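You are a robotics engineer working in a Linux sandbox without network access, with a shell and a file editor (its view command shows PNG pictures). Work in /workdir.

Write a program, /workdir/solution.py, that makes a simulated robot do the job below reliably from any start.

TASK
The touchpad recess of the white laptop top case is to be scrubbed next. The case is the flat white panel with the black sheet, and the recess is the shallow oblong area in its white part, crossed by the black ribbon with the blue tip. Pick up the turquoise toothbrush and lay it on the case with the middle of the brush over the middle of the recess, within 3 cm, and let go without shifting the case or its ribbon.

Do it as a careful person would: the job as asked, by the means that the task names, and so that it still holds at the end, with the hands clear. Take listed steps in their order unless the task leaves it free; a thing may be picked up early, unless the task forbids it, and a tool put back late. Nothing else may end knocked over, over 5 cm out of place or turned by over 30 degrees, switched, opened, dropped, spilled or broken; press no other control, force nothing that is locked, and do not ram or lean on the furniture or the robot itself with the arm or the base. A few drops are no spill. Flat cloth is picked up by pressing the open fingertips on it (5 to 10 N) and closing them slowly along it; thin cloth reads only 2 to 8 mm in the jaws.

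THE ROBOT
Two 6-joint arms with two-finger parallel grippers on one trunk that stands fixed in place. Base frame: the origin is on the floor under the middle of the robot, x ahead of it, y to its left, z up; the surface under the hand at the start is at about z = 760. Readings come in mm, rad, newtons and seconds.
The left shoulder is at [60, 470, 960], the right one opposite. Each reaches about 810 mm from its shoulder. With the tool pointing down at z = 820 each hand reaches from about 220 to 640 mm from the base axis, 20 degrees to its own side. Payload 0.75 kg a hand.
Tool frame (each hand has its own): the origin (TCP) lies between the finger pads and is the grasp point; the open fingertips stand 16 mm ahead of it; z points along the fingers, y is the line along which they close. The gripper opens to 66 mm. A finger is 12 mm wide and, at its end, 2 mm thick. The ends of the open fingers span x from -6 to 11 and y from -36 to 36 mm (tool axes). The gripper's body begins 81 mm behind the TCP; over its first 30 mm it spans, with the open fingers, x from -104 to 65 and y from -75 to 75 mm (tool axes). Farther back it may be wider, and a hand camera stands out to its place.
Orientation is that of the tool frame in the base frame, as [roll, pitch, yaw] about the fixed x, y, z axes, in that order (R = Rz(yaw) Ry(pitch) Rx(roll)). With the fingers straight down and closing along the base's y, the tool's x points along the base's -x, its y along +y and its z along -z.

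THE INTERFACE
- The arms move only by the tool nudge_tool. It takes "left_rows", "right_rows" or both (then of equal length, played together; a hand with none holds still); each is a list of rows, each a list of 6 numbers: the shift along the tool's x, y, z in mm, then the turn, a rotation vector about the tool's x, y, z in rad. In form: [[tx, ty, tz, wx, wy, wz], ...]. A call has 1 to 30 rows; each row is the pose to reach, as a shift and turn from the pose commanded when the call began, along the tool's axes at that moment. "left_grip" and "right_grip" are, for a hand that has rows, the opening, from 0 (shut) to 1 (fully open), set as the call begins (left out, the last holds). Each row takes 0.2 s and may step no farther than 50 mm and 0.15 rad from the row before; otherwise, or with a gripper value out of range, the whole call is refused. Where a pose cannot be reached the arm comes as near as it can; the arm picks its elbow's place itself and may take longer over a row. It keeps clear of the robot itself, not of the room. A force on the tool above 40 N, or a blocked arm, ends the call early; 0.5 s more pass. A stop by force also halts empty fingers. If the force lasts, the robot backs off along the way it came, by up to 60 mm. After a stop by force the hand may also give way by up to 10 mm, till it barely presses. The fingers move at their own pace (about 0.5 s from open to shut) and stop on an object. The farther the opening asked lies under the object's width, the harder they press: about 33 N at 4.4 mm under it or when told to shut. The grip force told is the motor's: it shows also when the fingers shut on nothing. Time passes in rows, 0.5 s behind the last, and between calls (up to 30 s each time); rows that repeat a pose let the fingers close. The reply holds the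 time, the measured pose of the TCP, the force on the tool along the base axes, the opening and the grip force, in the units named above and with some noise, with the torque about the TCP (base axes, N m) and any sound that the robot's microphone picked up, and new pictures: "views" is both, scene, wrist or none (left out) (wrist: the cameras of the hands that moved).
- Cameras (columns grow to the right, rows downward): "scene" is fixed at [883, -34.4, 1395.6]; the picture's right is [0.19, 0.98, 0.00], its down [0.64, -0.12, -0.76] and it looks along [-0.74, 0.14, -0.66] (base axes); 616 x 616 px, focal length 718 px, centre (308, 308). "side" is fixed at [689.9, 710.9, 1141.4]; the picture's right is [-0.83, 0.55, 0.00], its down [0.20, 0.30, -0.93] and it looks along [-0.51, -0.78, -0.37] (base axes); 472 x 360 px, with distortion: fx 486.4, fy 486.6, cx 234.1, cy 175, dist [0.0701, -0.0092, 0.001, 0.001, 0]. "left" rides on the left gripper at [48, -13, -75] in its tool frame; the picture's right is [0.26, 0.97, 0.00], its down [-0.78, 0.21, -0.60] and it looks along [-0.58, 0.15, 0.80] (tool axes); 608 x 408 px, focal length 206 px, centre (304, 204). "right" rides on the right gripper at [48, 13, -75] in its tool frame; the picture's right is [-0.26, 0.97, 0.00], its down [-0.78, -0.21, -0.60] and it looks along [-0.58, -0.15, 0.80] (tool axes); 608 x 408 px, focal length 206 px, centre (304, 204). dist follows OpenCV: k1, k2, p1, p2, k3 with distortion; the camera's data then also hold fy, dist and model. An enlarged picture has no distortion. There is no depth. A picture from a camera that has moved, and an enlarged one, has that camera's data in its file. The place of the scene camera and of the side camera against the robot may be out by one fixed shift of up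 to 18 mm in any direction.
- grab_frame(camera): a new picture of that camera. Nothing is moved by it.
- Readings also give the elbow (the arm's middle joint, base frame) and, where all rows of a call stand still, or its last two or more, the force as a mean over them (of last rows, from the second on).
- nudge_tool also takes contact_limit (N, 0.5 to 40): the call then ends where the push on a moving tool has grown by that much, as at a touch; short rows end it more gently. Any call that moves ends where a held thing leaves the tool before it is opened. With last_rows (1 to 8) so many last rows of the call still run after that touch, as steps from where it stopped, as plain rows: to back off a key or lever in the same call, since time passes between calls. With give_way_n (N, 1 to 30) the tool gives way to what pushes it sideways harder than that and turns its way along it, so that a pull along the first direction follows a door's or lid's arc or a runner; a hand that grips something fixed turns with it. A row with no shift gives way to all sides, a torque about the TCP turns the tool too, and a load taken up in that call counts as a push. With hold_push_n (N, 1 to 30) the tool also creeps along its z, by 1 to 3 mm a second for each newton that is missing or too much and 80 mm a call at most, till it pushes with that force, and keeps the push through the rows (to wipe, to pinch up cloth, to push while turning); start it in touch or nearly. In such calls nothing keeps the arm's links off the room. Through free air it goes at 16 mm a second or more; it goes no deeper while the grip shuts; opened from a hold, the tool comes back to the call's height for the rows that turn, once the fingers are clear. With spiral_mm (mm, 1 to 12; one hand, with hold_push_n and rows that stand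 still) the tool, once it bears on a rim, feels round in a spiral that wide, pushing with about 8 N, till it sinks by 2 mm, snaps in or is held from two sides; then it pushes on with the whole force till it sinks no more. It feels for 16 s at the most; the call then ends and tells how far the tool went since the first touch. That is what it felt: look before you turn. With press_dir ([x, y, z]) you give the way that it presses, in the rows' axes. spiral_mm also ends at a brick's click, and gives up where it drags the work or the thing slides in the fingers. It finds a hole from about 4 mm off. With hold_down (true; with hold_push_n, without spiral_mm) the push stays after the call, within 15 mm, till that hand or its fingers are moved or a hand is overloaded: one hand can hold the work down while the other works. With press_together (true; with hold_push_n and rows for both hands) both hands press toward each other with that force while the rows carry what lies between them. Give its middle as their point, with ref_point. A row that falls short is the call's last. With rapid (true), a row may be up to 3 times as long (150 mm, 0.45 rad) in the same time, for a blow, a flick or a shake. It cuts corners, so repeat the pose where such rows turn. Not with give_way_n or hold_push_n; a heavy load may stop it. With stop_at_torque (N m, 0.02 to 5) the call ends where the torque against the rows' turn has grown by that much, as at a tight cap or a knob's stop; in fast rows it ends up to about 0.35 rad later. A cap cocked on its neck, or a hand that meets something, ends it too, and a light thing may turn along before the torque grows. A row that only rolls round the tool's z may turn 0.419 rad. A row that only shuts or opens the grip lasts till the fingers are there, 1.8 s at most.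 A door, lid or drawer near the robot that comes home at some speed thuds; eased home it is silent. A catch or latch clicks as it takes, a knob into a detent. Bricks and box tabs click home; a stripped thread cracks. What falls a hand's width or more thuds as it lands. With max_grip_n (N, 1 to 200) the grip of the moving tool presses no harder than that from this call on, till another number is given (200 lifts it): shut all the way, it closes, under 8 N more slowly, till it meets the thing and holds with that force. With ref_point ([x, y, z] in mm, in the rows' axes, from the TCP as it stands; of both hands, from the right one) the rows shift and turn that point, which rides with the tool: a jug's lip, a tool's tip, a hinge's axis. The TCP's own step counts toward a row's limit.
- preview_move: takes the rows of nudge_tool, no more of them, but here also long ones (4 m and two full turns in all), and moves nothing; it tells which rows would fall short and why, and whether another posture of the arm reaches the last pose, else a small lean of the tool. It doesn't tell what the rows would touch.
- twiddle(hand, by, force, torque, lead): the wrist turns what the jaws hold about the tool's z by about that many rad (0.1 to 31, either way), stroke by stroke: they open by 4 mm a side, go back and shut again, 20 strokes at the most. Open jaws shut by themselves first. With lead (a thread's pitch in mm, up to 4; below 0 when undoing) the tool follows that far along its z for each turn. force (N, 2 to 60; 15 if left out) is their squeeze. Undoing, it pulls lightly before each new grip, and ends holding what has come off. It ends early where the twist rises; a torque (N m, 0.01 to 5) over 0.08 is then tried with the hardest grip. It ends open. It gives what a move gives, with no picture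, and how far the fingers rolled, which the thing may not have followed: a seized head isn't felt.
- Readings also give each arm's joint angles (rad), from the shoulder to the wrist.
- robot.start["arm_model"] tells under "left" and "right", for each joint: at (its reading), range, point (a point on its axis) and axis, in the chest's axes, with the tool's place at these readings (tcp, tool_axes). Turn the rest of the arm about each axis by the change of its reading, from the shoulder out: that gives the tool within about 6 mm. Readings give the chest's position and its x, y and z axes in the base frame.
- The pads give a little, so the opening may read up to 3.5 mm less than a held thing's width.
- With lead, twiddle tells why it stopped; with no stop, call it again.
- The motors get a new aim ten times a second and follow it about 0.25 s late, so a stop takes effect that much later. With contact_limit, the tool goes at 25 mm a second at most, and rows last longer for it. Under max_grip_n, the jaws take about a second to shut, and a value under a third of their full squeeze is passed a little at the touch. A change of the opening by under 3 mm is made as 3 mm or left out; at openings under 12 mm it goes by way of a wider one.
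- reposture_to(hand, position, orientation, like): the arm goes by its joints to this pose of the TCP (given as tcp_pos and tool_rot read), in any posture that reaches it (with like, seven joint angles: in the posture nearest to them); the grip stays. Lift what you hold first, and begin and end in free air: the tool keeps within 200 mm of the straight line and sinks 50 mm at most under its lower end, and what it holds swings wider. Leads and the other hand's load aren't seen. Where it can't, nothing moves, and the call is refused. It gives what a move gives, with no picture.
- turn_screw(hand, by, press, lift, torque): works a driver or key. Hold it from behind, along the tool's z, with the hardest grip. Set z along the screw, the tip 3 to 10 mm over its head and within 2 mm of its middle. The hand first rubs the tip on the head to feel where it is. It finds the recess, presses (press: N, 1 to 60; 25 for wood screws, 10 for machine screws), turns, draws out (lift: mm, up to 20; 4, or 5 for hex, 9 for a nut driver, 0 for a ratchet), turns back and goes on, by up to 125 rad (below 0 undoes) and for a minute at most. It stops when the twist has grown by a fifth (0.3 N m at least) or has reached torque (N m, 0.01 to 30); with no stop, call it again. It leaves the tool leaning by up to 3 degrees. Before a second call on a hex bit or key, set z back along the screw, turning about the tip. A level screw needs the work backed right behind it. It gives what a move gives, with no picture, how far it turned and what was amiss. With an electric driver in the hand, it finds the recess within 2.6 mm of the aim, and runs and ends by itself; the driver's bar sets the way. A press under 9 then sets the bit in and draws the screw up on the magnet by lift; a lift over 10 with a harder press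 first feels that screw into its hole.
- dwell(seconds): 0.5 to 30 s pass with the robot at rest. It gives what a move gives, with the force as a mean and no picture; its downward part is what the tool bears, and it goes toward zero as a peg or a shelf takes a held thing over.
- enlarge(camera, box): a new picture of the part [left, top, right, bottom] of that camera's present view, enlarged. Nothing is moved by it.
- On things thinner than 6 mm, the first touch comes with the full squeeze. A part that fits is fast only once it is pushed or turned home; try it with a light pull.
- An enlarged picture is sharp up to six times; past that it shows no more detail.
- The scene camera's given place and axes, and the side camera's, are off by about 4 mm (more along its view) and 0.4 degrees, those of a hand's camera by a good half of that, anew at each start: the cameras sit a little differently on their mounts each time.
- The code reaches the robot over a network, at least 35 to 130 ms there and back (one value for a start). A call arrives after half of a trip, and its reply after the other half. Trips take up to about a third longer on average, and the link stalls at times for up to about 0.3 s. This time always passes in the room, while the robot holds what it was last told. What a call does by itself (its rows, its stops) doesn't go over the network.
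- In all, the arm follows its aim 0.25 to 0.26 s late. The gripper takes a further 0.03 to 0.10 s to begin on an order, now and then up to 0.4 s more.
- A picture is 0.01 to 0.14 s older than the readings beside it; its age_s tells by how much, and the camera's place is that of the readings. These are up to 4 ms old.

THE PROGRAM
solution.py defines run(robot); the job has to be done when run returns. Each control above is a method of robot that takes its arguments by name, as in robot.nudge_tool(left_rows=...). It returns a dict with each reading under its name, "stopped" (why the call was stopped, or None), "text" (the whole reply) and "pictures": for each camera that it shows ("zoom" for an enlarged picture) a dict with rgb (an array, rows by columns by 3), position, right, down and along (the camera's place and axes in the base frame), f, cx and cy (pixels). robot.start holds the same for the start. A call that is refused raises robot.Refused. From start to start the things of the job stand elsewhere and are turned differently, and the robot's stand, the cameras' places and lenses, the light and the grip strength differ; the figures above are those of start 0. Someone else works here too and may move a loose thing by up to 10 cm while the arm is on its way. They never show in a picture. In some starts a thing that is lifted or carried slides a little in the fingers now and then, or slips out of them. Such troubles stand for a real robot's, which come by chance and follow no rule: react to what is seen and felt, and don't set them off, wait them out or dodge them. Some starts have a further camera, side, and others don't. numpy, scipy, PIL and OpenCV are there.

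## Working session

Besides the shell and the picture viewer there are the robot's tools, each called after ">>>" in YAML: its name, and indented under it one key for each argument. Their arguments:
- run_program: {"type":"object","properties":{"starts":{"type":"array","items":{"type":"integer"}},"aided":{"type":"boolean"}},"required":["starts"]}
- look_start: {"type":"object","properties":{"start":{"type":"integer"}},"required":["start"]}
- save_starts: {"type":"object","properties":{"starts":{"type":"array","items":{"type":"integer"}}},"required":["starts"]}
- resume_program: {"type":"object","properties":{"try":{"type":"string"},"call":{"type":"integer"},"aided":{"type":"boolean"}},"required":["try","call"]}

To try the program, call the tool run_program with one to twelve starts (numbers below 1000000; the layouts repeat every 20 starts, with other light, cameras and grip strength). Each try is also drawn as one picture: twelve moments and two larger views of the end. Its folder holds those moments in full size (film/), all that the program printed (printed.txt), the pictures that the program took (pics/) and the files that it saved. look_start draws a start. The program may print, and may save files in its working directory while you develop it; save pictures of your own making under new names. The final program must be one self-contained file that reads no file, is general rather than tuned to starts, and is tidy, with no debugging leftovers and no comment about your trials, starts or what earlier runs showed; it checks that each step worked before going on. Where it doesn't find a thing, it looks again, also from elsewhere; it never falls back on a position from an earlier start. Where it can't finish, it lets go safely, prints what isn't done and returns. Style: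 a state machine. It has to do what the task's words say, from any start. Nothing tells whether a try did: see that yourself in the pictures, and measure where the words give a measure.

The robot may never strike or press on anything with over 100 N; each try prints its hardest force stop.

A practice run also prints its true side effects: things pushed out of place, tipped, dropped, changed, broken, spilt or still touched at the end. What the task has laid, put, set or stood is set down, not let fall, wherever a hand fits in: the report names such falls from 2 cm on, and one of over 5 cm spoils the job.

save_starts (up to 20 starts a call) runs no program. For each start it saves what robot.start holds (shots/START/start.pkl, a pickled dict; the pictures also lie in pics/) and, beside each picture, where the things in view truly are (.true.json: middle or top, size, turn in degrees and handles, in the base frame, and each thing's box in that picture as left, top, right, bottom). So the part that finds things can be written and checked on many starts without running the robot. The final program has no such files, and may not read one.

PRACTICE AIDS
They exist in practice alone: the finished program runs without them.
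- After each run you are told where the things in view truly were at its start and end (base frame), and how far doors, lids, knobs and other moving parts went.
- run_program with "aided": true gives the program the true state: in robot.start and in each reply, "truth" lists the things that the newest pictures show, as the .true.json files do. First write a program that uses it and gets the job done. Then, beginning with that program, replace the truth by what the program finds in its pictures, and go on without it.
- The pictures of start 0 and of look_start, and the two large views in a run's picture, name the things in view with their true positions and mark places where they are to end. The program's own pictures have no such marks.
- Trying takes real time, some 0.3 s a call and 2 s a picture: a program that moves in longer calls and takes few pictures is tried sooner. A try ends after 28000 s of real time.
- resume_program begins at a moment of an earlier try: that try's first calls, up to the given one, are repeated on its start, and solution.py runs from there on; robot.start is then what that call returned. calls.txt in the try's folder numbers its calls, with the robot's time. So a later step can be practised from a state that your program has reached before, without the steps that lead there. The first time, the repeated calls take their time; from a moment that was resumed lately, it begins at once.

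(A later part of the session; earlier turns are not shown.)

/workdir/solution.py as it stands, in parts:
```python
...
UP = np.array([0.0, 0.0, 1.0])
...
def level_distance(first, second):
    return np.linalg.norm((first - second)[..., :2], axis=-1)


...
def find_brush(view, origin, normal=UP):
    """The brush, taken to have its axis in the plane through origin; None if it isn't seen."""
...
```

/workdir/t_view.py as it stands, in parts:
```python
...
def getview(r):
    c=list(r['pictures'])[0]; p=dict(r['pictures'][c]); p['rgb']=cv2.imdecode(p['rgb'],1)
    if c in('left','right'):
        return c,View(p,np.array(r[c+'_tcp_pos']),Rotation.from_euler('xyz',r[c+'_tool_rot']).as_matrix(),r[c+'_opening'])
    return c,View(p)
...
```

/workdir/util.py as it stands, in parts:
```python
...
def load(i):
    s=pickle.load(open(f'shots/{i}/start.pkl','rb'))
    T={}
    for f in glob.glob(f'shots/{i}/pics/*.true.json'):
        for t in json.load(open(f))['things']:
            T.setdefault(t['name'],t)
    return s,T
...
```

>>> run_program:
  starts: [3,4,6,7,9,10,11,12]
  aided: true

```text
start 3: the program ran to its end; ended at 166 s after 154 calls; force stops 0; side effects: none; picture: runs/007_start3/film.png
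truly, at the start (base frame, mm): old toothbrush middle [378.0, 271.0, 768.0], turned -90.0 degrees; touchpad recess top [448.0, -121.0, 767.0], turned -90.0 degrees; keyboard ribbon middle [431.0, -116.0, 769.0], its own corners [[380.0, -104.0, 766.0], [380.0, -128.0, 766.0], [483.0, -128.0, 768.0], [483.0, -104.0, 768.0]], 100% lying open; laptop top case middle [496.0, -99.0, 767.0], turned -90.0 degrees; touchpad bracket middle [648.0, 102.0, 762.0], turned -94.0 degrees; screw tray middle [713.0, 310.0, 776.0], turned -109.0 degrees
truly, at the end (base frame, mm): old toothbrush middle [452.0, -124.0, 774.0], turned -89.0 degrees; touchpad recess top [448.0, -122.0, 767.0], turned -90.0 degrees; keyboard ribbon middle [431.0, -117.0, 768.0], its own corners [[380.0, -105.0, 767.0], [380.0, -129.0, 768.0], [482.0, -129.0, 768.0], [482.0, -105.0, 768.0]], 100% lying open; laptop top case middle [495.0, -100.0, 767.0], turned -90.0 degrees; laptop fan middle [599.0, -348.0, 772.0], turned to -0.0 degrees (shut 0.0, open 360.0); opened laptop middle [617.0, -443.0, 769.0], turned -100.0 degrees; hard drive middle [654.0, -382.0, 778.0], turned -78.0 degrees
truly, parts that move: laptop fan turns from 0 (shut) to 360 (open) degrees: -0 at the start, -0 to -0 on the way, -0 at the end
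Trying again: the toothbrush is not where it was.
Trying again: the toothbrush has shifted in the fingers.
The right hand was stopped: stopped in row 1 (right hand): the held thing left the tool; the commanded pose is now the measured one
Trying again: the toothbrush slipped out of the fingers.
The brush's middle lies 9 mm from the middle of the recess.
The brush's middle lies 4 mm from the middle of the recess.
Done: the toothbrush lies over the touchpad recess, and the hands are clear.

start 4: the program ran to its end; ended at 121 s after 110 calls; force stops 0; side effects: none; picture: runs/007_start4/film.png
truly, at the start (base frame, mm): old toothbrush middle [387.0, 277.0, 768.0], turned -90.0 degrees; touchpad recess top [398.0, -121.0, 767.0], turned -90.0 degrees; keyboard ribbon middle [381.0, -116.0, 769.0], its own corners [[330.0, -104.0, 766.0], [330.0, -128.0, 766.0], [433.0, -128.0, 768.0], [433.0, -104.0, 768.0]], 100% lying open; laptop top case middle [446.0, -99.0, 767.0], turned -90.0 degrees; touchpad bracket middle [598.0, 102.0, 762.0], turned -94.0 degrees; screw tray middle [663.0, 310.0, 776.0], turned -109.0 degrees; vibration motor middle [686.0, 264.0, 767.0], turned -177.0 degrees; yellow warning plate middle [700.0, 293.0, 765.0], turned -132.0 degrees; buzzer disc middle [704.0, 266.0, 765.0], turned -91.0 degrees; coin cell middle [691.0, 373.0, 766.0], turned -90.0 degrees
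truly, at the end (base frame, mm): old toothbrush middle [401.0, -120.0, 774.0], turned -88.0 degrees; touchpad recess top [398.0, -121.0, 767.0], turned -90.0 degrees; keyboard ribbon middle [382.0, -116.0, 768.0], its own corners [[330.0, -105.0, 766.0], [331.0, -129.0, 766.0], [433.0, -128.0, 768.0], [433.0, -104.0, 768.0]], 100% lying open; laptop fan middle [549.0, -348.0, 772.0], turned to -0.0 degrees (shut 0.0, open 360.0); laptop top case middle [446.0, -98.0, 767.0], turned -90.0 degrees; opened laptop middle [567.0, -443.0, 769.0], turned -100.0 degrees; hard drive middle [604.0, -382.0, 778.0], turned -78.0 degrees; touchpad bracket middle [598.0, 102.0, 762.0], turned -94.0 degrees; screw tray middle [663.0, 310.0, 776.0], turned -109.0 degrees
truly, parts that move: laptop fan turns from 0 (shut) to 360 (open) degrees: -0 at the start, -0 to -0 on the way, -0 at the end; laptop lid turns from 0 (shut) to 130 (open) degrees: 108.5 at the start, 108.5 to 108.5 on the way, 108.5 at the end
The brush's middle lies 3 mm from the middle of the recess.
The brush's middle lies 3 mm from the middle of the recess.
Done: the toothbrush lies over the touchpad recess, and the hands are clear.

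start 6: the program ran to its end; ended at 149 s after 145 calls; force stops 0; side effects: none; picture: runs/007_start6/film.png
truly, at the start (base frame, mm): old toothbrush middle [313.0, 150.0, 768.0], turned -90.0 degrees; touchpad recess top [398.0, -121.0, 767.0], turned -90.0 degrees; keyboard ribbon middle [381.0, -116.0, 769.0], its own corners [[330.0, -104.0, 766.0], [330.0, -128.0, 766.0], [433.0, -128.0, 768.0], [433.0, -104.0, 768.0]], 100% lying open; laptop top case middle [446.0, -99.0, 767.0], turned -90.0 degrees; touchpad bracket middle [598.0, 102.0, 762.0], turned -94.0 degrees; screw tray middle [663.0, 310.0, 776.0], turned -109.0 degrees; yellow warning plate middle [700.0, 293.0, 765.0], turned -132.0 degrees; coin cell middle [691.0, 373.0, 766.0], turned -90.0 degrees; laptop fan middle [549.0, -348.0, 772.0], turned to -0.0 degrees (shut 0.0, open 360.0); memory module middle [790.0, 270.0, 868.0], turned -93.0 degrees; pink pry tool middle [769.0, 245.0, 774.0], turned -90.0 degrees; top tower drawer middle [815.0, 265.0, 967.0], slid to 0.0 (shut 0.0, open 95.0); fourth tower drawer middle [815.0, 263.0, 920.0], slid to 0.0 (shut 0.0, open 95.0); memory module middle [815.0, 270.0, 915.0], turned -85.0 degrees; drawer tower middle [815.0, 262.0, 881.0], turned -90.0 degrees; antistatic wrap middle [822.0, 232.0, 993.0], its own corners [[770.0, 321.0, 1005.0], [733.0, 187.0, 961.0], [872.0, 169.0, 933.0], [908.0, 294.0, 995.0]], 70% lying open
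truly, at the end (base frame, mm): old toothbrush middle [402.0, -118.0, 774.0], turned -90.0 degrees; touchpad recess top [398.0, -121.0, 767.0], turned -90.0 degrees; keyboard ribbon middle [382.0, -115.0, 768.0], its own corners [[331.0, -103.0, 766.0], [331.0, -127.0, 766.0], [433.0, -128.0, 768.0], [433.0, -104.0, 768.0]], 100% lying open; laptop top case middle [446.0, -98.0, 767.0], turned -90.0 degrees; laptop fan middle [549.0, -348.0, 772.0], turned to -0.0 degrees (shut 0.0, open 360.0); opened laptop middle [567.0, -443.0, 769.0], turned -100.0 degrees; hard drive middle [604.0, -382.0, 778.0], turned -78.0 degrees; touchpad bracket middle [598.0, 102.0, 762.0], turned -94.0 degrees
truly, parts that move: laptop fan turns from 0 (shut) to 360 (open) degrees: -0 at the start, -0 to -0 on the way, -0 at the end; top tower drawer slides from 0 (shut) to 95 (open) mm: 0 at the start, 0 to 0 on the way, 0 at the end; fourth tower drawer slides from 0 (shut) to 95 (open) mm: 0 at the start, 0 to 0 on the way, 0 at the end; third tower drawer slides from 0 (shut) to 95 (open) mm: 0 at the start, 0 to 0 on the way, 0 at the end
The left hand was stopped: stopped in row 1 (left hand): the held thing left the tool; the commanded pose is now the measured one
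Trying again: the toothbrush slipped out of the fingers.
The brush's middle lies 5 mm from the middle of the recess.
The brush's middle lies 5 mm from the middle of the recess.
Done: the toothbrush lies over the touchpad recess, and the hands are clear.

start 7: the program ran to its end; ended at 120 s after 121 calls; force stops 0; side effects: none; picture: runs/007_start7/film.png
truly, at the start (base frame, mm): old toothbrush middle [356.0, 262.0, 768.0], turned -90.0 degrees; touchpad recess top [398.0, -121.0, 767.0], turned -90.0 degrees; keyboard ribbon middle [381.0, -116.0, 769.0], its own corners [[330.0, -104.0, 766.0], [330.0, -128.0, 766.0], [433.0, -128.0, 768.0], [433.0, -104.0, 768.0]], 100% lying open; laptop top case middle [446.0, -99.0, 767.0], turned -90.0 degrees; touchpad bracket middle [598.0, 102.0, 762.0], turned -94.0 degrees; screw tray middle [663.0, 310.0, 776.0], turned -109.0 degrees
truly, at the end (base frame, mm): old toothbrush middle [408.0, -121.0, 773.0], turned -89.0 degrees; touchpad recess top [398.0, -121.0, 767.0], turned -90.0 degrees; keyboard ribbon middle [382.0, -116.0, 768.0], its own corners [[330.0, -104.0, 768.0], [330.0, -128.0, 768.0], [433.0, -128.0, 768.0], [433.0, -104.0, 768.0]], 100% lying open; laptop top case middle [446.0, -98.0, 767.0], turned -90.0 degrees; laptop fan middle [549.0, -348.0, 772.0], turned to -0.0 degrees (shut 0.0, open 360.0); opened laptop middle [567.0, -443.0, 769.0], turned -100.0 degrees; hard drive middle [604.0, -382.0, 778.0], turned -78.0 degrees; touchpad bracket middle [598.0, 102.0, 762.0], turned -94.0 degrees; screw tray middle [663.0, 310.0, 776.0], turned -109.0 degrees
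truly, parts that move: laptop fan turns from 0 (shut) to 360 (open) degrees: -0 at the start, -0 to -0 on the way, -0 at the end
Trying again: the toothbrush is no longer under the hand.
The brush's middle lies 9 mm from the middle of the recess.
The brush's middle lies 9 mm from the middle of the recess.
Done: the toothbrush lies over the touchpad recess, and the hands are clear.

start 9: the program ran to its end; ended at 116 s after 109 calls; force stops 0; side effects: none; picture: runs/007_start9/film.png
truly, at the start (base frame, mm): old toothbrush middle [369.0, 119.0, 768.0], turned -90.0 degrees; touchpad recess top [398.0, -171.0, 767.0], turned -90.0 degrees; keyboard ribbon middle [381.0, -166.0, 769.0], its own corners [[330.0, -154.0, 766.0], [330.0, -178.0, 766.0], [433.0, -178.0, 768.0], [433.0, -154.0, 768.0]], 100% lying open; laptop top case middle [446.0, -149.0, 767.0], turned -90.0 degrees; touchpad bracket middle [598.0, 52.0, 762.0], turned -94.0 degrees; screw tray middle [663.0, 260.0, 776.0], turned -109.0 degrees; memory module middle [790.0, 220.0, 868.0], turned -93.0 degrees; pink pry tool middle [769.0, 195.0, 774.0], turned -90.0 degrees; top tower drawer middle [815.0, 215.0, 967.0], slid to 0.0 (shut 0.0, open 95.0); fourth tower drawer middle [815.0, 213.0, 920.0], slid to 0.0 (shut 0.0, open 95.0); memory module middle [815.0, 220.0, 915.0], turned -85.0 degrees; drawer tower middle [815.0, 212.0, 881.0], turned -90.0 degrees; antistatic wrap middle [822.0, 181.0, 993.0], its own corners [[770.0, 270.0, 1005.0], [733.0, 137.0, 961.0], [872.0, 119.0, 933.0], [908.0, 243.0, 995.0]], 70% lying open; desoldering pump middle [814.0, 139.0, 840.0], turned -167.0 degrees; third tower drawer middle [815.0, 213.0, 873.0], slid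 to 0.0 (shut 0.0, open 95.0); blue pry tool middle [789.0, 185.0, 774.0], turned -87.0 degrees
truly, at the end (base frame, mm): old toothbrush middle [402.0, -171.0, 774.0], turned -86.0 degrees; touchpad recess top [398.0, -171.0, 767.0], turned -90.0 degrees; keyboard ribbon middle [381.0, -167.0, 769.0], its own corners [[330.0, -157.0, 767.0], [331.0, -181.0, 768.0], [433.0, -178.0, 768.0], [433.0, -154.0, 768.0]], 100% lying open; laptop top case middle [445.0, -149.0, 767.0], turned -90.0 degrees; laptop fan middle [549.0, -398.0, 772.0], turned to -0.0 degrees (shut 0.0, open 360.0); opened laptop middle [567.0, -493.0, 769.0], turned -100.0 degrees; hard drive middle [604.0, -432.0, 778.0], turned -78.0 degrees
truly, parts that move: top tower drawer slides from 0 (shut) to 95 (open) mm: 0 at the start, 0 to 0 on the way, 0 at the end; fourth tower drawer slides from 0 (shut) to 95 (open) mm: 0 at the start, 0 to 0 on the way, 0 at the end; third tower drawer slides from 0 (shut) to 95 (open) mm: 0 at the start, 0 to 0 on the way, 0 at the end; second tower drawer slides from 0 (shut) to 95 (open) mm: 56 at the start, 56 to 56 on the way, 56 at the end; bottom tower drawer slides from 0 (shut) to 95 (open) mm: 0 at the start, 0 to 0 on the way, 0 at the end; laptop fan turns from 0 (shut) to 360 (open) degrees: -0 at the start, -0 to -0 on the way, -0 at the end
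The brush's middle lies 3 mm from the middle of the recess.
The brush's middle lies 3 mm from the middle of the recess.
Done: the toothbrush lies over the touchpad recess, and the hands are clear.

start 10: the program ran to its end; ended at 145 s after 144 calls; force stops 0; side effects: none; picture: runs/007_start10/film.png
truly, at the start (base frame, mm): old toothbrush middle [388.0, 264.0, 768.0], turned -90.0 degrees; touchpad recess top [398.0, -121.0, 767.0], turned -90.0 degrees; keyboard ribbon middle [381.0, -116.0, 769.0], its own corners [[330.0, -104.0, 766.0], [330.0, -128.0, 766.0], [433.0, -128.0, 768.0], [433.0, -104.0, 768.0]], 100% lying open; laptop top case middle [446.0, -99.0, 767.0], turned -90.0 degrees; screw tray middle [663.0, 310.0, 776.0], turned -109.0 degrees; coin cell middle [691.0, 373.0, 766.0], turned -90.0 degrees; yellow warning plate middle [700.0, 292.0, 765.0], turned -132.0 degrees; buzzer disc middle [704.0, 266.0, 765.0], turned -91.0 degrees; touchpad bracket middle [598.0, 102.0, 762.0], turned -94.0 degrees; cartridge fuse middle [676.0, 506.0, 763.0], turned -101.0 degrees; memory module middle [790.0, 270.0, 868.0], turned -93.0 degrees; top tower drawer middle [815.0, 265.0, 967.0], slid to 0.0 (shut 0.0, open 95.0); memory module middle [815.0, 270.0, 915.0], turned -85.0 degrees; fourth tower drawer middle [815.0, 263.0, 920.0], slid to 0.0 (shut 0.0, open 95.0); microfibre cloth middle [568.0, 618.0, 763.0], its own corners [[479.0, 700.0, 763.0], [486.0, 534.0, 763.0], [652.0, 538.0, 763.0], [646.0, 704.0, 763.0]], 100% lying open; 9 V battery middle [730.0, 500.0, 784.0], turned -82.0 degrees
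truly, at the end (base frame, mm): old toothbrush middle [400.0, -118.0, 774.0], turned -90.0 degrees; touchpad recess top [398.0, -121.0, 767.0], turned -90.0 degrees; keyboard ribbon middle [381.0, -116.0, 768.0], its own corners [[330.0, -104.0, 768.0], [330.0, -128.0, 768.0], [433.0, -128.0, 768.0], [433.0, -104.0, 768.0]], 100% lying open; laptop top case middle [445.0, -99.0, 767.0], turned -90.0 degrees; laptop fan middle [549.0, -348.0, 772.0], turned to -0.0 degrees (shut 0.0, open 360.0); opened laptop middle [567.0, -443.0, 769.0], turned -100.0 degrees; hard drive middle [604.0, -382.0, 778.0], turned -78.0 degrees; touchpad bracket middle [598.0, 102.0, 762.0], turned -94.0 degrees
truly, parts that move: top tower drawer slides from 0 (shut) to 95 (open) mm: 0 at the start, 0 to 0 on the way, 0 at the end; fourth tower drawer slides from 0 (shut) to 95 (open) mm: 0 at the start, 0 to 0 on the way, 0 at the end; bottom tower drawer slides from 0 (shut) to 95 (open) mm: 0 at the start, 0 to 0 on the way, 0 at the end; second tower drawer slides from 0 (shut) to 95 (open) mm: 56 at the start, 56 to 56 on the way, 56 at the end; laptop fan turns from 0 (shut) to 360 (open) degrees: -0 at the start, -0 to -0 on the way, -0 at the end; third tower drawer slides from 0 (shut) to 95 (open) mm: 0 at the start, 0 to 0 on the way, 0 at the end
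The left hand was stopped: stopped in row 7 (left hand): the held thing left the tool; the commanded pose is now the measured one
Trying again: the toothbrush slipped out of the fingers.
The brush's middle lies 4 mm from the middle of the recess.
The brush's middle lies 3 mm from the middle of the recess.
Done: the toothbrush lies over the touchpad recess, and the hands are clear.

start 11: the program ran to its end; ended at 126 s after 121 calls; force stops 0; side effects: none; picture: runs/007_start11/film.png
truly, at the start (base frame, mm): old toothbrush middle [364.0, 227.0, 768.0], turned -90.0 degrees; touchpad recess top [398.0, -121.0, 767.0], turned -90.0 degrees; keyboard ribbon middle [381.0, -116.0, 769.0], its own corners [[330.0, -104.0, 766.0], [330.0, -128.0, 766.0], [433.0, -128.0, 768.0], [433.0, -104.0, 768.0]], 100% lying open; laptop top case middle [446.0, -99.0, 767.0], turned -90.0 degrees; screw tray middle [663.0, 310.0, 776.0], turned -109.0 degrees; coin cell middle [691.0, 373.0, 766.0], turned -90.0 degrees; yellow warning plate middle [700.0, 292.0, 765.0], turned -132.0 degrees; touchpad bracket middle [598.0, 102.0, 762.0], turned -94.0 degrees; cartridge fuse middle [676.0, 506.0, 763.0], turned -101.0 degrees; microfibre cloth middle [568.0, 618.0, 763.0], its own corners [[479.0, 700.0, 763.0], [486.0, 534.0, 763.0], [652.0, 538.0, 763.0], [646.0, 704.0, 763.0]], 100% lying open; memory module middle [790.0, 270.0, 868.0], turned -93.0 degrees; 9 V battery middle [730.0, 500.0, 784.0], turned -82.0 degrees; memory module middle [815.0, 270.0, 915.0], turned -85.0 degrees; fourth tower drawer middle [815.0, 263.0, 920.0], slid to 0.0 (shut 0.0, open 95.0); drawer tower middle [815.0, 262.0, 881.0], turned -90.0 degrees; pink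 pry tool middle [769.0, 245.0, 774.0], turned -90.0 degrees
truly, at the end (base frame, mm): old toothbrush middle [401.0, -117.0, 774.0], turned -89.0 degrees; touchpad recess top [398.0, -121.0, 767.0], turned -90.0 degrees; keyboard ribbon middle [382.0, -116.0, 769.0], its own corners [[331.0, -104.0, 766.0], [331.0, -128.0, 766.0], [433.0, -128.0, 768.0], [433.0, -104.0, 768.0]], 100% lying open; laptop top case middle [446.0, -99.0, 767.0], turned -90.0 degrees; laptop fan middle [549.0, -348.0, 772.0], turned to -0.0 degrees (shut 0.0, open 360.0); opened laptop middle [567.0, -443.0, 769.0], turned -100.0 degrees; hard drive middle [604.0, -382.0, 778.0], turned -78.0 degrees
truly, parts that move: fourth tower drawer slides from 0 (shut) to 95 (open) mm: 0 at the start, 0 to 0 on the way, 0 at the end; laptop lid turns from 0 (shut) to 130 (open) degrees: 108.5 at the start, 108.5 to 108.5 on the way, 108.5 at the end; laptop fan turns from 0 (shut) to 360 (open) degrees: -0 at the start, -0 to -0 on the way, -0 at the end; third tower drawer slides from 0 (shut) to 95 (open) mm: 0 at the start, 0 to 0 on the way, 0 at the end
Trying again: the toothbrush is no longer under the hand.
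The brush's middle lies 5 mm from the middle of the recess.
The brush's middle lies 5 mm from the middle of the recess.
Done: the toothbrush lies over the touchpad recess, and the hands are clear.

start 12: the program ran to its end; ended at 119 s after 109 calls; force stops 0; side effects: none; picture: runs/007_start12/film.png
truly, at the start (base frame, mm): old toothbrush middle [340.0, 265.0, 768.0], turned -90.0 degrees; touchpad recess top [398.0, -121.0, 767.0], turned -90.0 degrees; keyboard ribbon middle [381.0, -116.0, 769.0], its own corners [[330.0, -104.0, 766.0], [330.0, -128.0, 766.0], [433.0, -128.0, 768.0], [433.0, -104.0, 768.0]], 100% lying open; laptop top case middle [446.0, -99.0, 767.0], turned -90.0 degrees; touchpad bracket middle [598.0, 102.0, 762.0], turned -94.0 degrees; laptop fan middle [549.0, -348.0, 772.0], turned to -0.0 degrees (shut 0.0, open 360.0); screw tray middle [663.0, 310.0, 776.0], turned -109.0 degrees; red precision screwdriver middle [691.0, -171.0, 769.0], turned 86.0 degrees; woven work mat middle [723.0, -50.0, 761.0], turned -92.0 degrees; hard drive middle [604.0, -382.0, 778.0], turned -78.0 degrees; orange precision screwdriver middle [709.0, -226.0, 768.0], turned 99.0 degrees
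truly, at the end (base frame, mm): old toothbrush middle [401.0, -121.0, 774.0], turned -89.0 degrees; touchpad recess top [398.0, -121.0, 767.0], turned -90.0 degrees; keyboard ribbon middle [381.0, -116.0, 768.0], its own corners [[330.0, -104.0, 768.0], [330.0, -128.0, 768.0], [433.0, -128.0, 768.0], [433.0, -104.0, 768.0]], 100% lying open; laptop top case middle [445.0, -99.0, 767.0], turned -90.0 degrees; laptop fan middle [549.0, -348.0, 772.0], turned to -0.0 degrees (shut 0.0, open 360.0); opened laptop middle [567.0, -443.0, 769.0], turned -100.0 degrees; hard drive middle [604.0, -382.0, 778.0], turned -78.0 degrees; touchpad bracket middle [598.0, 102.0, 762.0], turned -94.0 degrees; screw tray middle [663.0, 310.0, 776.0], turned -109.0 degrees
truly, parts that move: laptop fan turns from 0 (shut) to 360 (open) degrees: -0 at the start, -0 to -0 on the way, -0 at the end; laptop lid turns from 0 (shut) to 130 (open) degrees: 108.5 at the start, 108.5 to 108.5 on the way, 108.5 at the end
The brush's middle lies 3 mm from the middle of the recess.
The brush's middle lies 4 mm from the middle of the recess.
Done: the toothbrush lies over the touchpad recess, and the hands are clear.
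```

```bash
cd /workdir; echo == 3; awk '/APPROACH>ALIGN r/{f=1} f' runs/007_start3/trace.txt | grep -v '^  GRIP' | cut -c1-170 | head -75; echo == 6; grep -v '^  ' runs/007_start6/trace.txt | head -14;  echo == 10; grep -v '^  ' runs/007_start10/trace.txt | head -14
```

```text
== 3
APPROACH>ALIGN r t72 pt[336  -2 853] tilt[1 5] C[ 447 -129  768]-1 m0.87 |true [329, -33, 768] -91 0
  ALIGN    r t73.7 at [332.3  -0.9 825.2] r542 lag 2.9 9.2 F [0.2, 2.0, 4.2] o 65.9 
ALIGN>WITHDRAW r t74 pt[332  -1 814] tilt[1 5] B[320  20]89 m0.98 |true [316, 22, 768] -91 0
  WITHDRAW r t75.3 at [333.5   1.3 870.4] r545 lag -3.7 -14.4 F [-4.8, -6.4, -6.8] o 65.9 
WITHDRAW>SURVEY r t75 pt[333   1 859] tilt[1 5] |true [316, 22, 768] -91 0
SURVEY>APPROACH r t75 pt[333   1 859] tilt[1 5] B[317  10]88 m0.89 C[ 457 -123  770]-0 m0.92 P[ 457 -123]90 |true [316, 22, 768] -91 0
  APPROACH r t78.1 at [319.1  39.4 863.6] r571 lag -0.7 4.6 F [-3.2, -8.6, 1.9] o 65.9 
APPROACH>ALIGN r t78 pt[319  40 853] tilt[1 4] C[ 448 -128  767]-0 m0.87 |true [316, 22, 768] -91 0
  ALIGN    r t80.0 at [318.8  49.1 821.5] r580 lag -0.2 5.2 F [-13.4, -26.2, 0.4] o 65.9 
  ALIGN    r t81.6 at [318.6  48.9 798.2] r580 lag -0.9 5.4 F [-11.6, -22.5, 2.6] o 65.9 
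  ALIGN    r t83.1 at [320.3  50.9 786.4] r582 lag 1.6 7.8 F [-5.2, -9.2, 4.3] o 31.9 
ALIGN>GRIP r t83 pt[321  51 775] tilt[1 4] B[319  13]88 m0.98 |true [316, 22, 768] -91 0
GRIP>CARRY r t95 pt[321  53 803] tilt[1 4] s36 dr0 sk0 gh5.4 o16.0 |true [321, 27, 769] -91 2
CARRY>LOWER r t95 pt[321  53 803] tilt[1 4] s36 dr0 sk0 gh5.4 o16.0 |true [321, 29, 772] -91 2
  LOWER    r t96.0 at [320.9  52.1 815.5] r584 lag 4.0 21.1 F [-12.7, -22.7, -1.2] o 0.0 stopped in row 1 (right hand): the held thing left the tool; the commanded pose i
  LOWER    r t97.9 at [320.4  51.4 785.9] r583 lag 3.2 4.5 F [12.6, 22.4, 4.9] o 0.0 
  LOWER    r t99.1 at [320.6  51.7 785.8] r583 lag 3.5 5.9 F [11.4, 22.1, 5.9] o 0.0 
  LOWER    r t100.3 at [321.   52.1 786.1] r584 lag 4.1 7.7 F [5.5, 12.1, 6.5] o 0.0 
  LOWER    r t101.5 at [321.   52.2 786.1] r584 lag 4.2 9.2 F [1.4, 4.6, 7.4] o 0.0 
  LOWER    r t102.8 at [321.2  52.5 786.1] r584 lag 4.5 10.7 F [-0.3, 0.9, 7.9] o 0.0 
  LOWER    r t103.6 at [320.9  52.  786.2] r583 lag 3.9 1.6 F [2.8, 8.8, 1.9] o 0.0 
LOWER>WITHDRAW r t104 pt[321  53 775] tilt[1 4] s36 dr0 sk0 gh5.4 o0.0 |true [322, 32, 768] -91 0
  WITHDRAW r t105.2 at [322.3  56.5 826.6] r588 lag -1.5 -5.5 F [-11.5, -19.3, -3.9] o 0.0 
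  WITHDRAW r t107.0 at [321.3  53.5 856. ] r585 lag 0.3 -15.4 F [15.2, 29.5, -2.5] o 65.9 
WITHDRAW>SURVEY r t107 pt[322  54 845] tilt[1 4] |true [321, 31, 768] -91 0
SURVEY>APPROACH r t107 pt[322  54 845] tilt[1 4] B[325  22]89 m0.98 C[ 457 -123  770]-0 m0.93 P[ 457 -123]90 |true [321, 31, 768] -91 0
  APPROACH r t110.0 at [323.1  55.1 865.3] r587 lag -1.7 -16.0 F [12.1, 22.1, -1.6] o 65.9 
APPROACH>ALIGN r t110 pt[324  56 854] tilt[1 4] C[ 451 -127  767]-0 m0.88 |true [321, 31, 768] -91 0
  ALIGN    r t111.9 at [325.1  54.1 819.5] r587 lag -0.1 5.6 F [-13.8, -25.6, 0.5] o 65.9 
  ALIGN    r t113.4 at [326.9  58.7 797.5] r592 lag 1.0 5.1 F [-15.0, -27.6, 1.3] o 65.9 
  ALIGN    r t115.0 at [326.2  56.4 783.6] r590 lag -0.4 4.8 F [-14.1, -24.4, 3.4] o 31.9 
ALIGN>GRIP r t115 pt[327  57 773] tilt[1 4] B[326  23]89 m0.98 |true [321, 31, 768] -91 0
GRIP>CARRY r t132 pt[328  60 801] tilt[1 4] s36 dr0 sk0 gh5.1 o14.5 |true [326, 31, 789] -91 10
  CARRY    r t133.5 at [329.2  61.4 840.2] r596 lag -2.0 -16.6 F [15.1, 26.9, -3.0] o 14.5 
  CARRY    r t136.0 at [391.9  -9.  838.7] r568 lag -1.0 -13.4 F [12.5, 18.6, -3.2] o 14.1 
  CARRY    r t138.1 at [423.7 -49.1 821.2] r556 lag -1.9 -15.3 F [21.9, 24.6, -3.2] o 14.1 
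  CARRY    r t140.2 at [456.  -86.8 822.9] r551 lag -1.6 -15.5 F [21.0, 20.6, -4.3] o 14.1 
CARRY>AIM r t140 pt[456 -87 812] tilt[1 4] s34 dr11 sk-1 gh5.1 o14.1 |true [456, -115, 803] -89 5
AIM>LOWER r t140 pt[456 -87 812] tilt[2 5] C[ 452 -130  766]0 m0.92 P[ 452 -130]90 |true [456, -115, 803] -89 5
  LOWER    r t142.5 at [452.2 -95.8 808.8] r542 lag -2.3 -14.8 F [22.2, 19.4, -5.3] o 14.1 
  LOWER    r t144.4 at [450.1 -97.6 790.4] r539 lag 1.1 2.3 F [14.0, 11.5, 7.4] o 14.1 
  LOWER    r t145.6 at [450.3 -97.3 790.4] r540 lag 1.5 3.8 F [7.1, 4.7, 7.0] o 14.1 
  LOWER    r t146.9 at [450.6 -96.9 790.6] r540 lag 2.0 5.5 F [9.9, 7.4, 8.4] o 14.1 
  LOWER    r t148.1 at [451.1 -96.5 790.4] r541 lag 2.6 6.8 F [6.9, 3.8, 7.1] o 14.1 
  LOWER    r t149.3 at [451.3 -96.3 790.4] r541 lag 2.9 8.3 F [6.5, 5.5, 9.5] o 14.1 
  LOWER    r t150.5 at [451.9 -95.8 790.2] r542 lag 3.7 9.6 F [3.0, 0.8, 8.2] o 14.1 
  LOWER    r t151.8 at [452.1 -95.6 790.1] r542 lag 4.0 11.0 F [5.3, 2.8, 10.1] o 14.1 
  LOWER    r t152.6 at [451.4 -96.3 790.3] r541 lag 3.0 -0.5 F [-2.4, -2.3, 0.2] o 14.1 
LOWER>RELEASE r t153 pt[451 -96 779] tilt[2 4] s34 dr11 sk-1 gh5.1 o14.1 |true [451, -123, 774] -89 2
  RELEASE  r t154.0 at [450.4 -97.2 790.2] r540 lag 1.6 -0.6 F [5.8, 5.1, -0.5] o 28.1 
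RELEASE>WITHDRAW r t154 pt[450 -97 779] tilt[2 4] |true [452, -124, 774] -89 6
  WITHDRAW r t155.6 at [450.1 -96.4 811.3] r540 lag -5.7 -18.4 F [-5.0, -4.7, -8.1] o 28.1 
  WITHDRAW r t157.5 at [452.3 -95.2 866. ] r542 lag -3.0 -18.4 F [-3.9, -3.1, -9.2] o 65.9 
WITHDRAW>SURVEY r t158 pt[452 -95 855] tilt[2 4] |true [452, -124, 774] -89 6
SURVEY>CLEAR r t158 pt[452 -95 855] tilt[2 4] B[ 460 -132]91 m0.94 C[ 451 -129  766]0 m0.91 P[ 450 -129]89 |true [452, -124, 774] -89 6
  CLEAR    r t163.4 at [ 308.7 -269.3  989.4] r320 lag 2.7 -2.9 F [11.2, 9.3, 2.1] o 65.9 
  CLEAR    r t164.9 at [ 285.  -297.5 1006.7] r283 lag 2.4 -2.7 F [10.4, 8.4, 1.9] o 65.9 
CLEAR>SURVEY r t165 pt[ 285 -297  996] tilt[2 4] |true [452, -124, 774] -89 6
SURVEY>FINISH r t165 pt[ 285 -297  996] tilt[2 4] B[ 460 -126]91 m0.97 C[ 456 -124  770]-0 m0.94 P[ 450 -129]89 |true [452, -124, 774] -89 6
FINISH>END r t165 pt[ 285 -297  996] tilt[2 4] |true [452, -124, 774] -89 6
== 6
SURVEY>APPROACH l t0 pt[402 228 946] tilt[0 0] B[304 136]90 m0.98 C[ 389 -129  767]-0 m0.99 P[270 -32]90 |true [313, 150, 768] -90 0
APPROACH>ALIGN l t10 pt[305 174 854] tilt[2 1] C[ 384 -117  773]-3 m0.75 |true [313, 150, 768] -90 0
ALIGN>GRIP l t15 pt[317 194 773] tilt[2 1] B[313 157]86 m0.99 |true [313, 150, 768] -90 0
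GRIP>CARRY l t30 pt[317 192 802] tilt[2 1] s36 dr0 sk0 gh1.9 o16.2 |true [313, 153, 784] -91 12
CARRY>WITHDRAW l t34 pt[292 103 818] tilt[2 1] s34 dr17 sk0 gh1.9 o0.0 |true [313, 157, 768] -91 0
WITHDRAW>SURVEY l t35 pt[292 101 855] tilt[2 1] |true [313, 157, 768] -91 0
SURVEY>APPROACH l t35 pt[292 101 855] tilt[2 1] B[304 150]89 m0.93 C[ 389 -129  767]-0 m0.98 P[270 -32]90 |true [313, 157, 768] -91 0
APPROACH>ALIGN l t39 pt[306 181 861] tilt[2 1] C[ 384 -117  774]-3 m0.79 |true [313, 157, 768] -91 0
ALIGN>GRIP l t44 pt[317 201 773] tilt[2 1] B[313 164]85 m0.99 |true [313, 157, 768] -91 0
GRIP>CARRY l t57 pt[315 200 801] tilt[2 1] s36 dr0 sk0 gh2.8 o14.8 |true [312, 156, 801] -91 2
CARRY>AIM l t64 pt[271   6 801] tilt[2 1] s38 dr3 sk1 gh2.8 o14.8 |true [268, -38, 803] -87 1
AIM>LOWER l t64 pt[271   6 801] tilt[2 1] C[ 389 -129  767]-0 m0.97 P[270 -32]90 |true [268, -38, 803] -87 1
LOWER>RELEASE l t79 pt[270   6 765] tilt[2 1] s38 dr3 sk1 gh2.8 o14.8 |true [268, -39, 768] -87 1
RELEASE>WITHDRAW l t80 pt[270   6 765] tilt[2 1] |true [268, -39, 768] -87 0
== 10
SURVEY>APPROACH l t0 pt[455 337 969] tilt[0 0] B[380 276]91 m0.97 C[ 395 -113  769]0 m0.93 P[270 -40]90 |true [388, 264, 768] -90 0
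APPROACH>ALIGN l t10 pt[387 310 860] tilt[2 2] C[ 364 -115  769]-5 m0.80 |true [388, 264, 768] -90 0
ALIGN>GRIP l t15 pt[390 301 774] tilt[2 2] B[386 267]85 m0.99 |true [388, 264, 768] -90 0
GRIP>CARRY l t30 pt[394 300 801] tilt[2 2] s36 dr0 sk0 gh3.1 o14.8 |true [391, 263, 799] -93 2
CARRY>WITHDRAW l t33 pt[367 237 797] tilt[2 2] s35 dr3 sk-2 gh3.1 o0.0 |true [376, 235, 768] -88 0
WITHDRAW>SURVEY l t35 pt[367 236 855] tilt[2 2] |true [376, 235, 768] -88 0
SURVEY>APPROACH l t35 pt[367 236 855] tilt[2 2] B[368 246]93 m0.97 C[ 395 -114  769]0 m0.93 P[270 -40]90 |true [376, 235, 768] -88 0
APPROACH>ALIGN l t38 pt[370 277 858] tilt[2 1] C[ 367 -117  770]-5 m0.81 |true [376, 235, 768] -88 0
ALIGN>GRIP l t42 pt[376 274 773] tilt[2 1] B[373 238]87 m0.99 |true [376, 235, 768] -88 0
GRIP>CARRY l t56 pt[375 275 800] tilt[2 1] s36 dr0 sk-2 gh2.0 o14.8 |true [375, 234, 800] -88 2
CARRY>AIM l t65 pt[272  -2 800] tilt[2 1] s39 dr3 sk-0 gh2.0 o14.8 |true [274, -44, 800] -85 2
AIM>LOWER l t65 pt[272  -2 800] tilt[2 1] C[ 395 -114  769]0 m0.93 P[270 -40]90 |true [274, -44, 800] -85 1
LOWER>RELEASE l t76 pt[271  -3 766] tilt[2 1] s38 dr3 sk-0 gh2.0 o14.8 |true [273, -44, 768] -85 1
RELEASE>WITHDRAW l t78 pt[269  -1 767] tilt[2 1] |true [273, -44, 768] -85 0
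```

```bash
cd /workdir && awk '/APPROACH>ALIGN r/{f=1} f' runs/007_start9/trace.txt | cut -c1-150
```

```text
APPROACH>ALIGN r t64 pt[299  -6 852] tilt[1 0] C[ 384 -170  765]-3 m0.79 |true [278, -43, 768] -90 0
  ALIGN    r t65.6 at [279.1   3.  824.9] r521 lag 3.8 8.2 F [1.4, 2.0, 5.5] o 66.0 
  ALIGN    r t67.1 at [2.741e+02 3.000e-01 7.968e+02] r517 lag 4.5 7.0 F [1.9, 1.9, 5.7] o 66.0 
  ALIGN    r t68.5 at [ 2.736e+02 -4.000e-01  7.848e+02] r516 lag 5.0 7.8 F [0.8, 2.3, 5.7] o 32.0 
ALIGN>GRIP r t68 pt[274   0 774] tilt[1 0] B[273 -37]87 m0.98 |true [278, -43, 768] -90 0
  GRIP     r t69.8 at [273.5  -1.1 782.5] r515 lag 4.3 7.5 F [0.3, 1.8, 5.2] o 32.0 
  GRIP     r t70.9 at [273.5  -1.3 780.4] r515 lag 4.2 7.4 F [0.8, 1.9, 5.5] o 32.0 
  GRIP     r t72.1 at [273.3  -1.4 778.5] r515 lag 4.0 7.5 F [-0.1, 0.3, 5.9] o 32.0 
  GRIP     r t73.3 at [273.6  -1.3 777.3] r515 lag 4.2 8.3 F [0.8, 1.2, 8.3] o 32.0 
  GRIP     r t74.4 at [273.8  -1.2 777.2] r515 lag 4.4 10.2 F [3.5, 9.8, 12.5] o 32.3 
  GRIP     r t75.2 at [273.8  -1.3 777.3] r515 lag 4.3 4.6 F [3.3, 8.8, 6.6] o 32.3 
  GRIP     r t76.0 at [273.6  -1.4 777.3] r515 lag 2.3 -0.4 F [7.8, 19.6, 3.1] o 32.0 
  GRIP     r t76.7 at [273.3  -1.7 777.4] r515 lag 1.2 -2.3 F [2.2, 6.5, -1.3] o 32.0 
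  GRIP     r t77.5 at [273.2  -1.9 777.4] r514 lag 0.3 -4.3 F [5.0, 11.2, -1.5] o 32.0 
  GRIP     r t78.3 at [273.2  -2.  777.4] r514 lag -0.5 -6.3 F [1.0, 3.1, -2.6] o 32.0 
  GRIP     r t79.0 at [272.9  -2.7 777.3] r514 lag -1.9 -8.4 F [3.7, 9.3, -3.5] o 32.0 
  GRIP     r t79.8 at [272.7  -2.6 777.2] r514 lag -2.6 -10.5 F [5.2, 12.7, -4.5] o 32.0 
  GRIP     r t80.6 at [272.7  -2.8 777.2] r513 lag -3.4 -12.5 F [8.9, 19.9, -5.1] o 32.0 
  GRIP     r t81.3 at [272.7  -2.9 777.3] r513 lag -4.2 -14.4 F [5.3, 10.5, -8.5] o 32.0 
  GRIP     r t82.1 at [272.5  -3.8 777.5] r512 lag -5.8 -16.2 F [0.1, 3.3, -8.3] o 32.0 
  GRIP     r t82.9 at [273.2  -3.4 779.5] r513 lag -5.7 -16.2 F [3.5, 12.1, -7.6] o 32.0 
  GRIP     r t84.7 at [273.8  -3.3 780.5] r513 lag -5.4 -15.2 F [7.6, 15.8, -1.1] o 14.3 
  GRIP     r t86.5 at [273.9  -4.5 809.4] r512 lag -7.2 -19.8 F [0.6, 1.3, -9.9] o 14.3 
GRIP>CARRY r t86 pt[274  -5 798] tilt[1 0] s36 dr0 sk-0 gh4.5 o14.3 |true [278, -44, 799] -90 3
  CARRY    r t88.8 at [340.6 -63.8 818.1] r494 lag -3.6 -13.7 F [11.7, 17.1, -6.7] o 14.3 
  CARRY    r t91.3 at [ 408.6 -131.4  813.7] r486 lag -4.1 -12.0 F [12.1, 12.5, -4.6] o 14.3 
CARRY>AIM r t91 pt[ 408 -132  803] tilt[1 0] s36 dr6 sk-1 gh4.5 o14.3 |true [413, -170, 802] -86 3
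AIM>LOWER r t91 pt[ 408 -131  803] tilt[1 0] C[ 395 -168  763]-3 m0.96 P[ 395 -168]87 |true [413, -170, 802] -86 3
  LOWER    r t93.3 at [ 399.6 -133.9  806.3] r478 lag -3.7 -13.2 F [15.4, 13.8, -6.2] o 14.3 
  LOWER    r t95.0 at [ 395.6 -134.   791.3] r475 lag 1.8 3.8 F [3.7, 3.8, 3.3] o 14.3 
  LOWER    r t96.2 at [ 395.7 -133.7  791. ] r475 lag 2.1 5.0 F [3.9, 3.3, 3.8] o 14.3 
  LOWER    r t97.3 at [ 395.8 -133.4  790.6] r476 lag 2.4 6.1 F [1.9, 0.9, 4.0] o 14.3 
  LOWER    r t98.5 at [ 396.3 -132.9  789.8] r476 lag 3.1 6.8 F [-0.1, -1.7, 5.4] o 14.3 
  LOWER    r t99.7 at [ 396.4 -132.6  789.5] r477 lag 3.4 8.0 F [0.6, 0.4, 6.2] o 14.3 
  LOWER    r t100.8 at [ 396.2 -132.9  787.3] r476 lag 3.0 7.3 F [0.4, 0.2, 6.0] o 14.3 
  LOWER    r t102.0 at [ 396.5 -132.8  786.8] r476 lag 3.3 8.3 F [0.0, -0.9, 8.1] o 14.3 
  LOWER    r t103.2 at [ 396.6 -132.7  786.7] r477 lag 3.4 9.7 F [-0.3, -1.5, 10.2] o 14.3 
  LOWER    r t103.9 at [ 396.6 -132.7  786.8] r477 lag 3.4 4.4 F [-1.9, -2.9, 3.4] o 14.3 
LOWER>RELEASE r t104 pt[ 397 -133  776] tilt[1 0] s36 dr6 sk-1 gh4.5 o14.3 |true [399, -171, 774] -89 1
  RELEASE  r t105.3 at [ 396.4 -132.8  786.6] r476 lag 3.2 4.2 F [-1.6, -1.6, 2.0] o 28.6 
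RELEASE>WITHDRAW r t105 pt[ 396 -133  776] tilt[1 0] |true [402, -171, 774] -86 4
  WITHDRAW r t106.9 at [ 396.  -131.6  810.1] r477 lag -5.6 -16.1 F [2.1, 1.4, -9.3] o 28.6 
  WITHDRAW r t108.6 at [ 397.7 -130.6  866. ] r479 lag -3.3 -16.1 F [0.7, 0.8, -9.6] o 66.0 
WITHDRAW>SURVEY r t109 pt[ 397 -131  855] tilt[1 0] |true [402, -171, 774] -86 4
SURVEY>CLEAR r t109 pt[ 397 -131  855] tilt[1 0] B[ 421 -167]92 m0.98 C[ 409 -167  768]0 m0.99 P[ 396 -169]87 |true [402, -171, 774] -86 4
  CLEAR    r t114.3 at [ 299.5 -272.7  987.2] r310 lag 2.1 -2.9 F [10.2, 10.2, -1.3] o 66.0 
  CLEAR    r t115.7 at [ 283.9 -297.3 1004.5] r283 lag 1.5 -2.6 F [9.4, 8.7, 0.7] o 66.0 
CLEAR>SURVEY r t116 pt[ 284 -297  994] tilt[1 0] |true [402, -171, 774] -86 4
SURVEY>FINISH r t116 pt[ 284 -297  994] tilt[1 0] B[ 421 -167]92 m0.98 C[ 410 -167  768]0 m0.98 P[ 396 -169]87 |true [402, -171, 774] -86 4
FINISH>END r t116 pt[ 284 -297  994] tilt[1 0] |true [402, -171, 774] -86 4
```

```bash
cd /workdir && cat > t_brush.py <<'EOF'
import sys,pickle,glob,cv2,numpy as np
import solution as S
from solution import *
from t_view import getview
from multiprocessing import Pool
def work(d):
    out=[]
    log=pickle.load(open(d+'/log.pkl','rb'))
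    for i,(st,r) in enumerate(log):
        if st in('CARRY','LOWER','AIM'): continue
        c,v=getview(r); b=r['T'].get('old toothbrush')
        if not b: continue
        t=np.array(b['centre']); 
        if c in('left','right') and (level_distance(v.tcp,t)>90): continue
        fits=[]; orig=S.fit_brush
        def spy(*a):
            f=orig(*a); fits.append(f); return f
        S.fit_brush=spy
        f=find_brush(v,UP*(t[2]-3)); S.fit_brush=orig
        best=max(fits,key=lambda f:f.match*f.seen,default=None)
        out.append((d,i,st,c,t,best))
    return out
if __name__=='__main__':
    res=sum(Pool(6).map(work,[d for p in sys.argv[1:] for d in sorted(glob.glob('runs/'+p+'*'))]),[])
    for cam in('scene','side','left','right'):
        m=np.array([b.match if b else 0 for d,i,st,c,t,b in res if c==cam]); print(cam,len(m),np.percentile(m,[0,5,25,50]).round(2))
    for d,i,st,c,t,b in res:
        if c!='side' and (b is None or b.match<0.93 or b.seen<0.75): print(d,i,st,c,t,b and (b.middle.round(),round(np.degrees(b.yaw)),round(b.match,2),round(b.seen,2)))
EOF
nproc; python3 t_brush.py 005 006_start1 006_start2 006_start5 006_start8 007
```

```text
2
scene 61 [-0.47  0.    0.97  0.98]
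side 61 [0.71 0.87 0.93 0.95]
left 123 [0.96 0.97 0.98 0.98]
right 96 [0.96 0.97 0.98 0.98]
runs/006_start15 5 ALIGN left [477. 307. 768.] (array([482., 306., 765.]), 96, np.float64(0.99), np.float64(0.65))
runs/006_start15 8 SURVEY left [477. 307. 768.] (array([482., 305., 765.]), 95, np.float64(0.99), np.float64(0.74))
runs/006_start2 20 ALIGN right [285.  38. 768.] (array([289.,  22., 765.]), 90, np.float64(0.98), np.float64(0.63))
runs/006_start2 24 SURVEY right [286.  49. 768.] (array([295.,  53., 765.]), 89, np.float64(0.96), np.float64(0.4))
runs/007_start11 5 ALIGN left [357. 297. 768.] (array([357., 293., 765.]), 90, np.float64(0.97), np.float64(0.48))
runs/007_start11 8 SURVEY left [357. 297. 768.] (array([358., 291., 765.]), 90, np.float64(0.97), np.float64(0.55))
runs/007_start11 21 SURVEY scene [275. -32. 768.] (array([276.,  76., 765.]), -89, np.float64(-0.25), np.float64(1.0))
runs/007_start3 21 SURVEY scene [316.  22. 768.] (array([321., -16., 765.]), 90, np.float64(0.84), np.float64(1.0))
runs/007_start4 15 SURVEY scene [277. -43. 768.] (array([279., -44., 765.]), 85, np.float64(0.88), np.float64(1.0))
runs/007_start4 28 SURVEY scene [ 401. -120.  774.] (array([ 403., -121.,  771.]), 92, np.float64(0.88), np.float64(1.0))
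runs/007_start4 32 SURVEY scene [ 401. -120.  774.] (array([ 403., -123.,  771.]), 92, np.float64(0.93), np.float64(1.0))
runs/007_start6 11 SURVEY scene [313. 157. 768.] None
runs/007_start6 13 SURVEY left [313. 157. 768.] (array([324., 175., 765.]), 85, np.float64(0.96), np.float64(0.4))
runs/007_start6 29 SURVEY scene [268. -39. 768.] (array([ 261., -111.,  765.]), 94, np.float64(-0.47), np.float64(1.0))
runs/007_start7 6 SURVEY scene [273. 268. 768.] (array([276., 383., 765.]), 84, np.float64(-0.02), np.float64(0.32))
```

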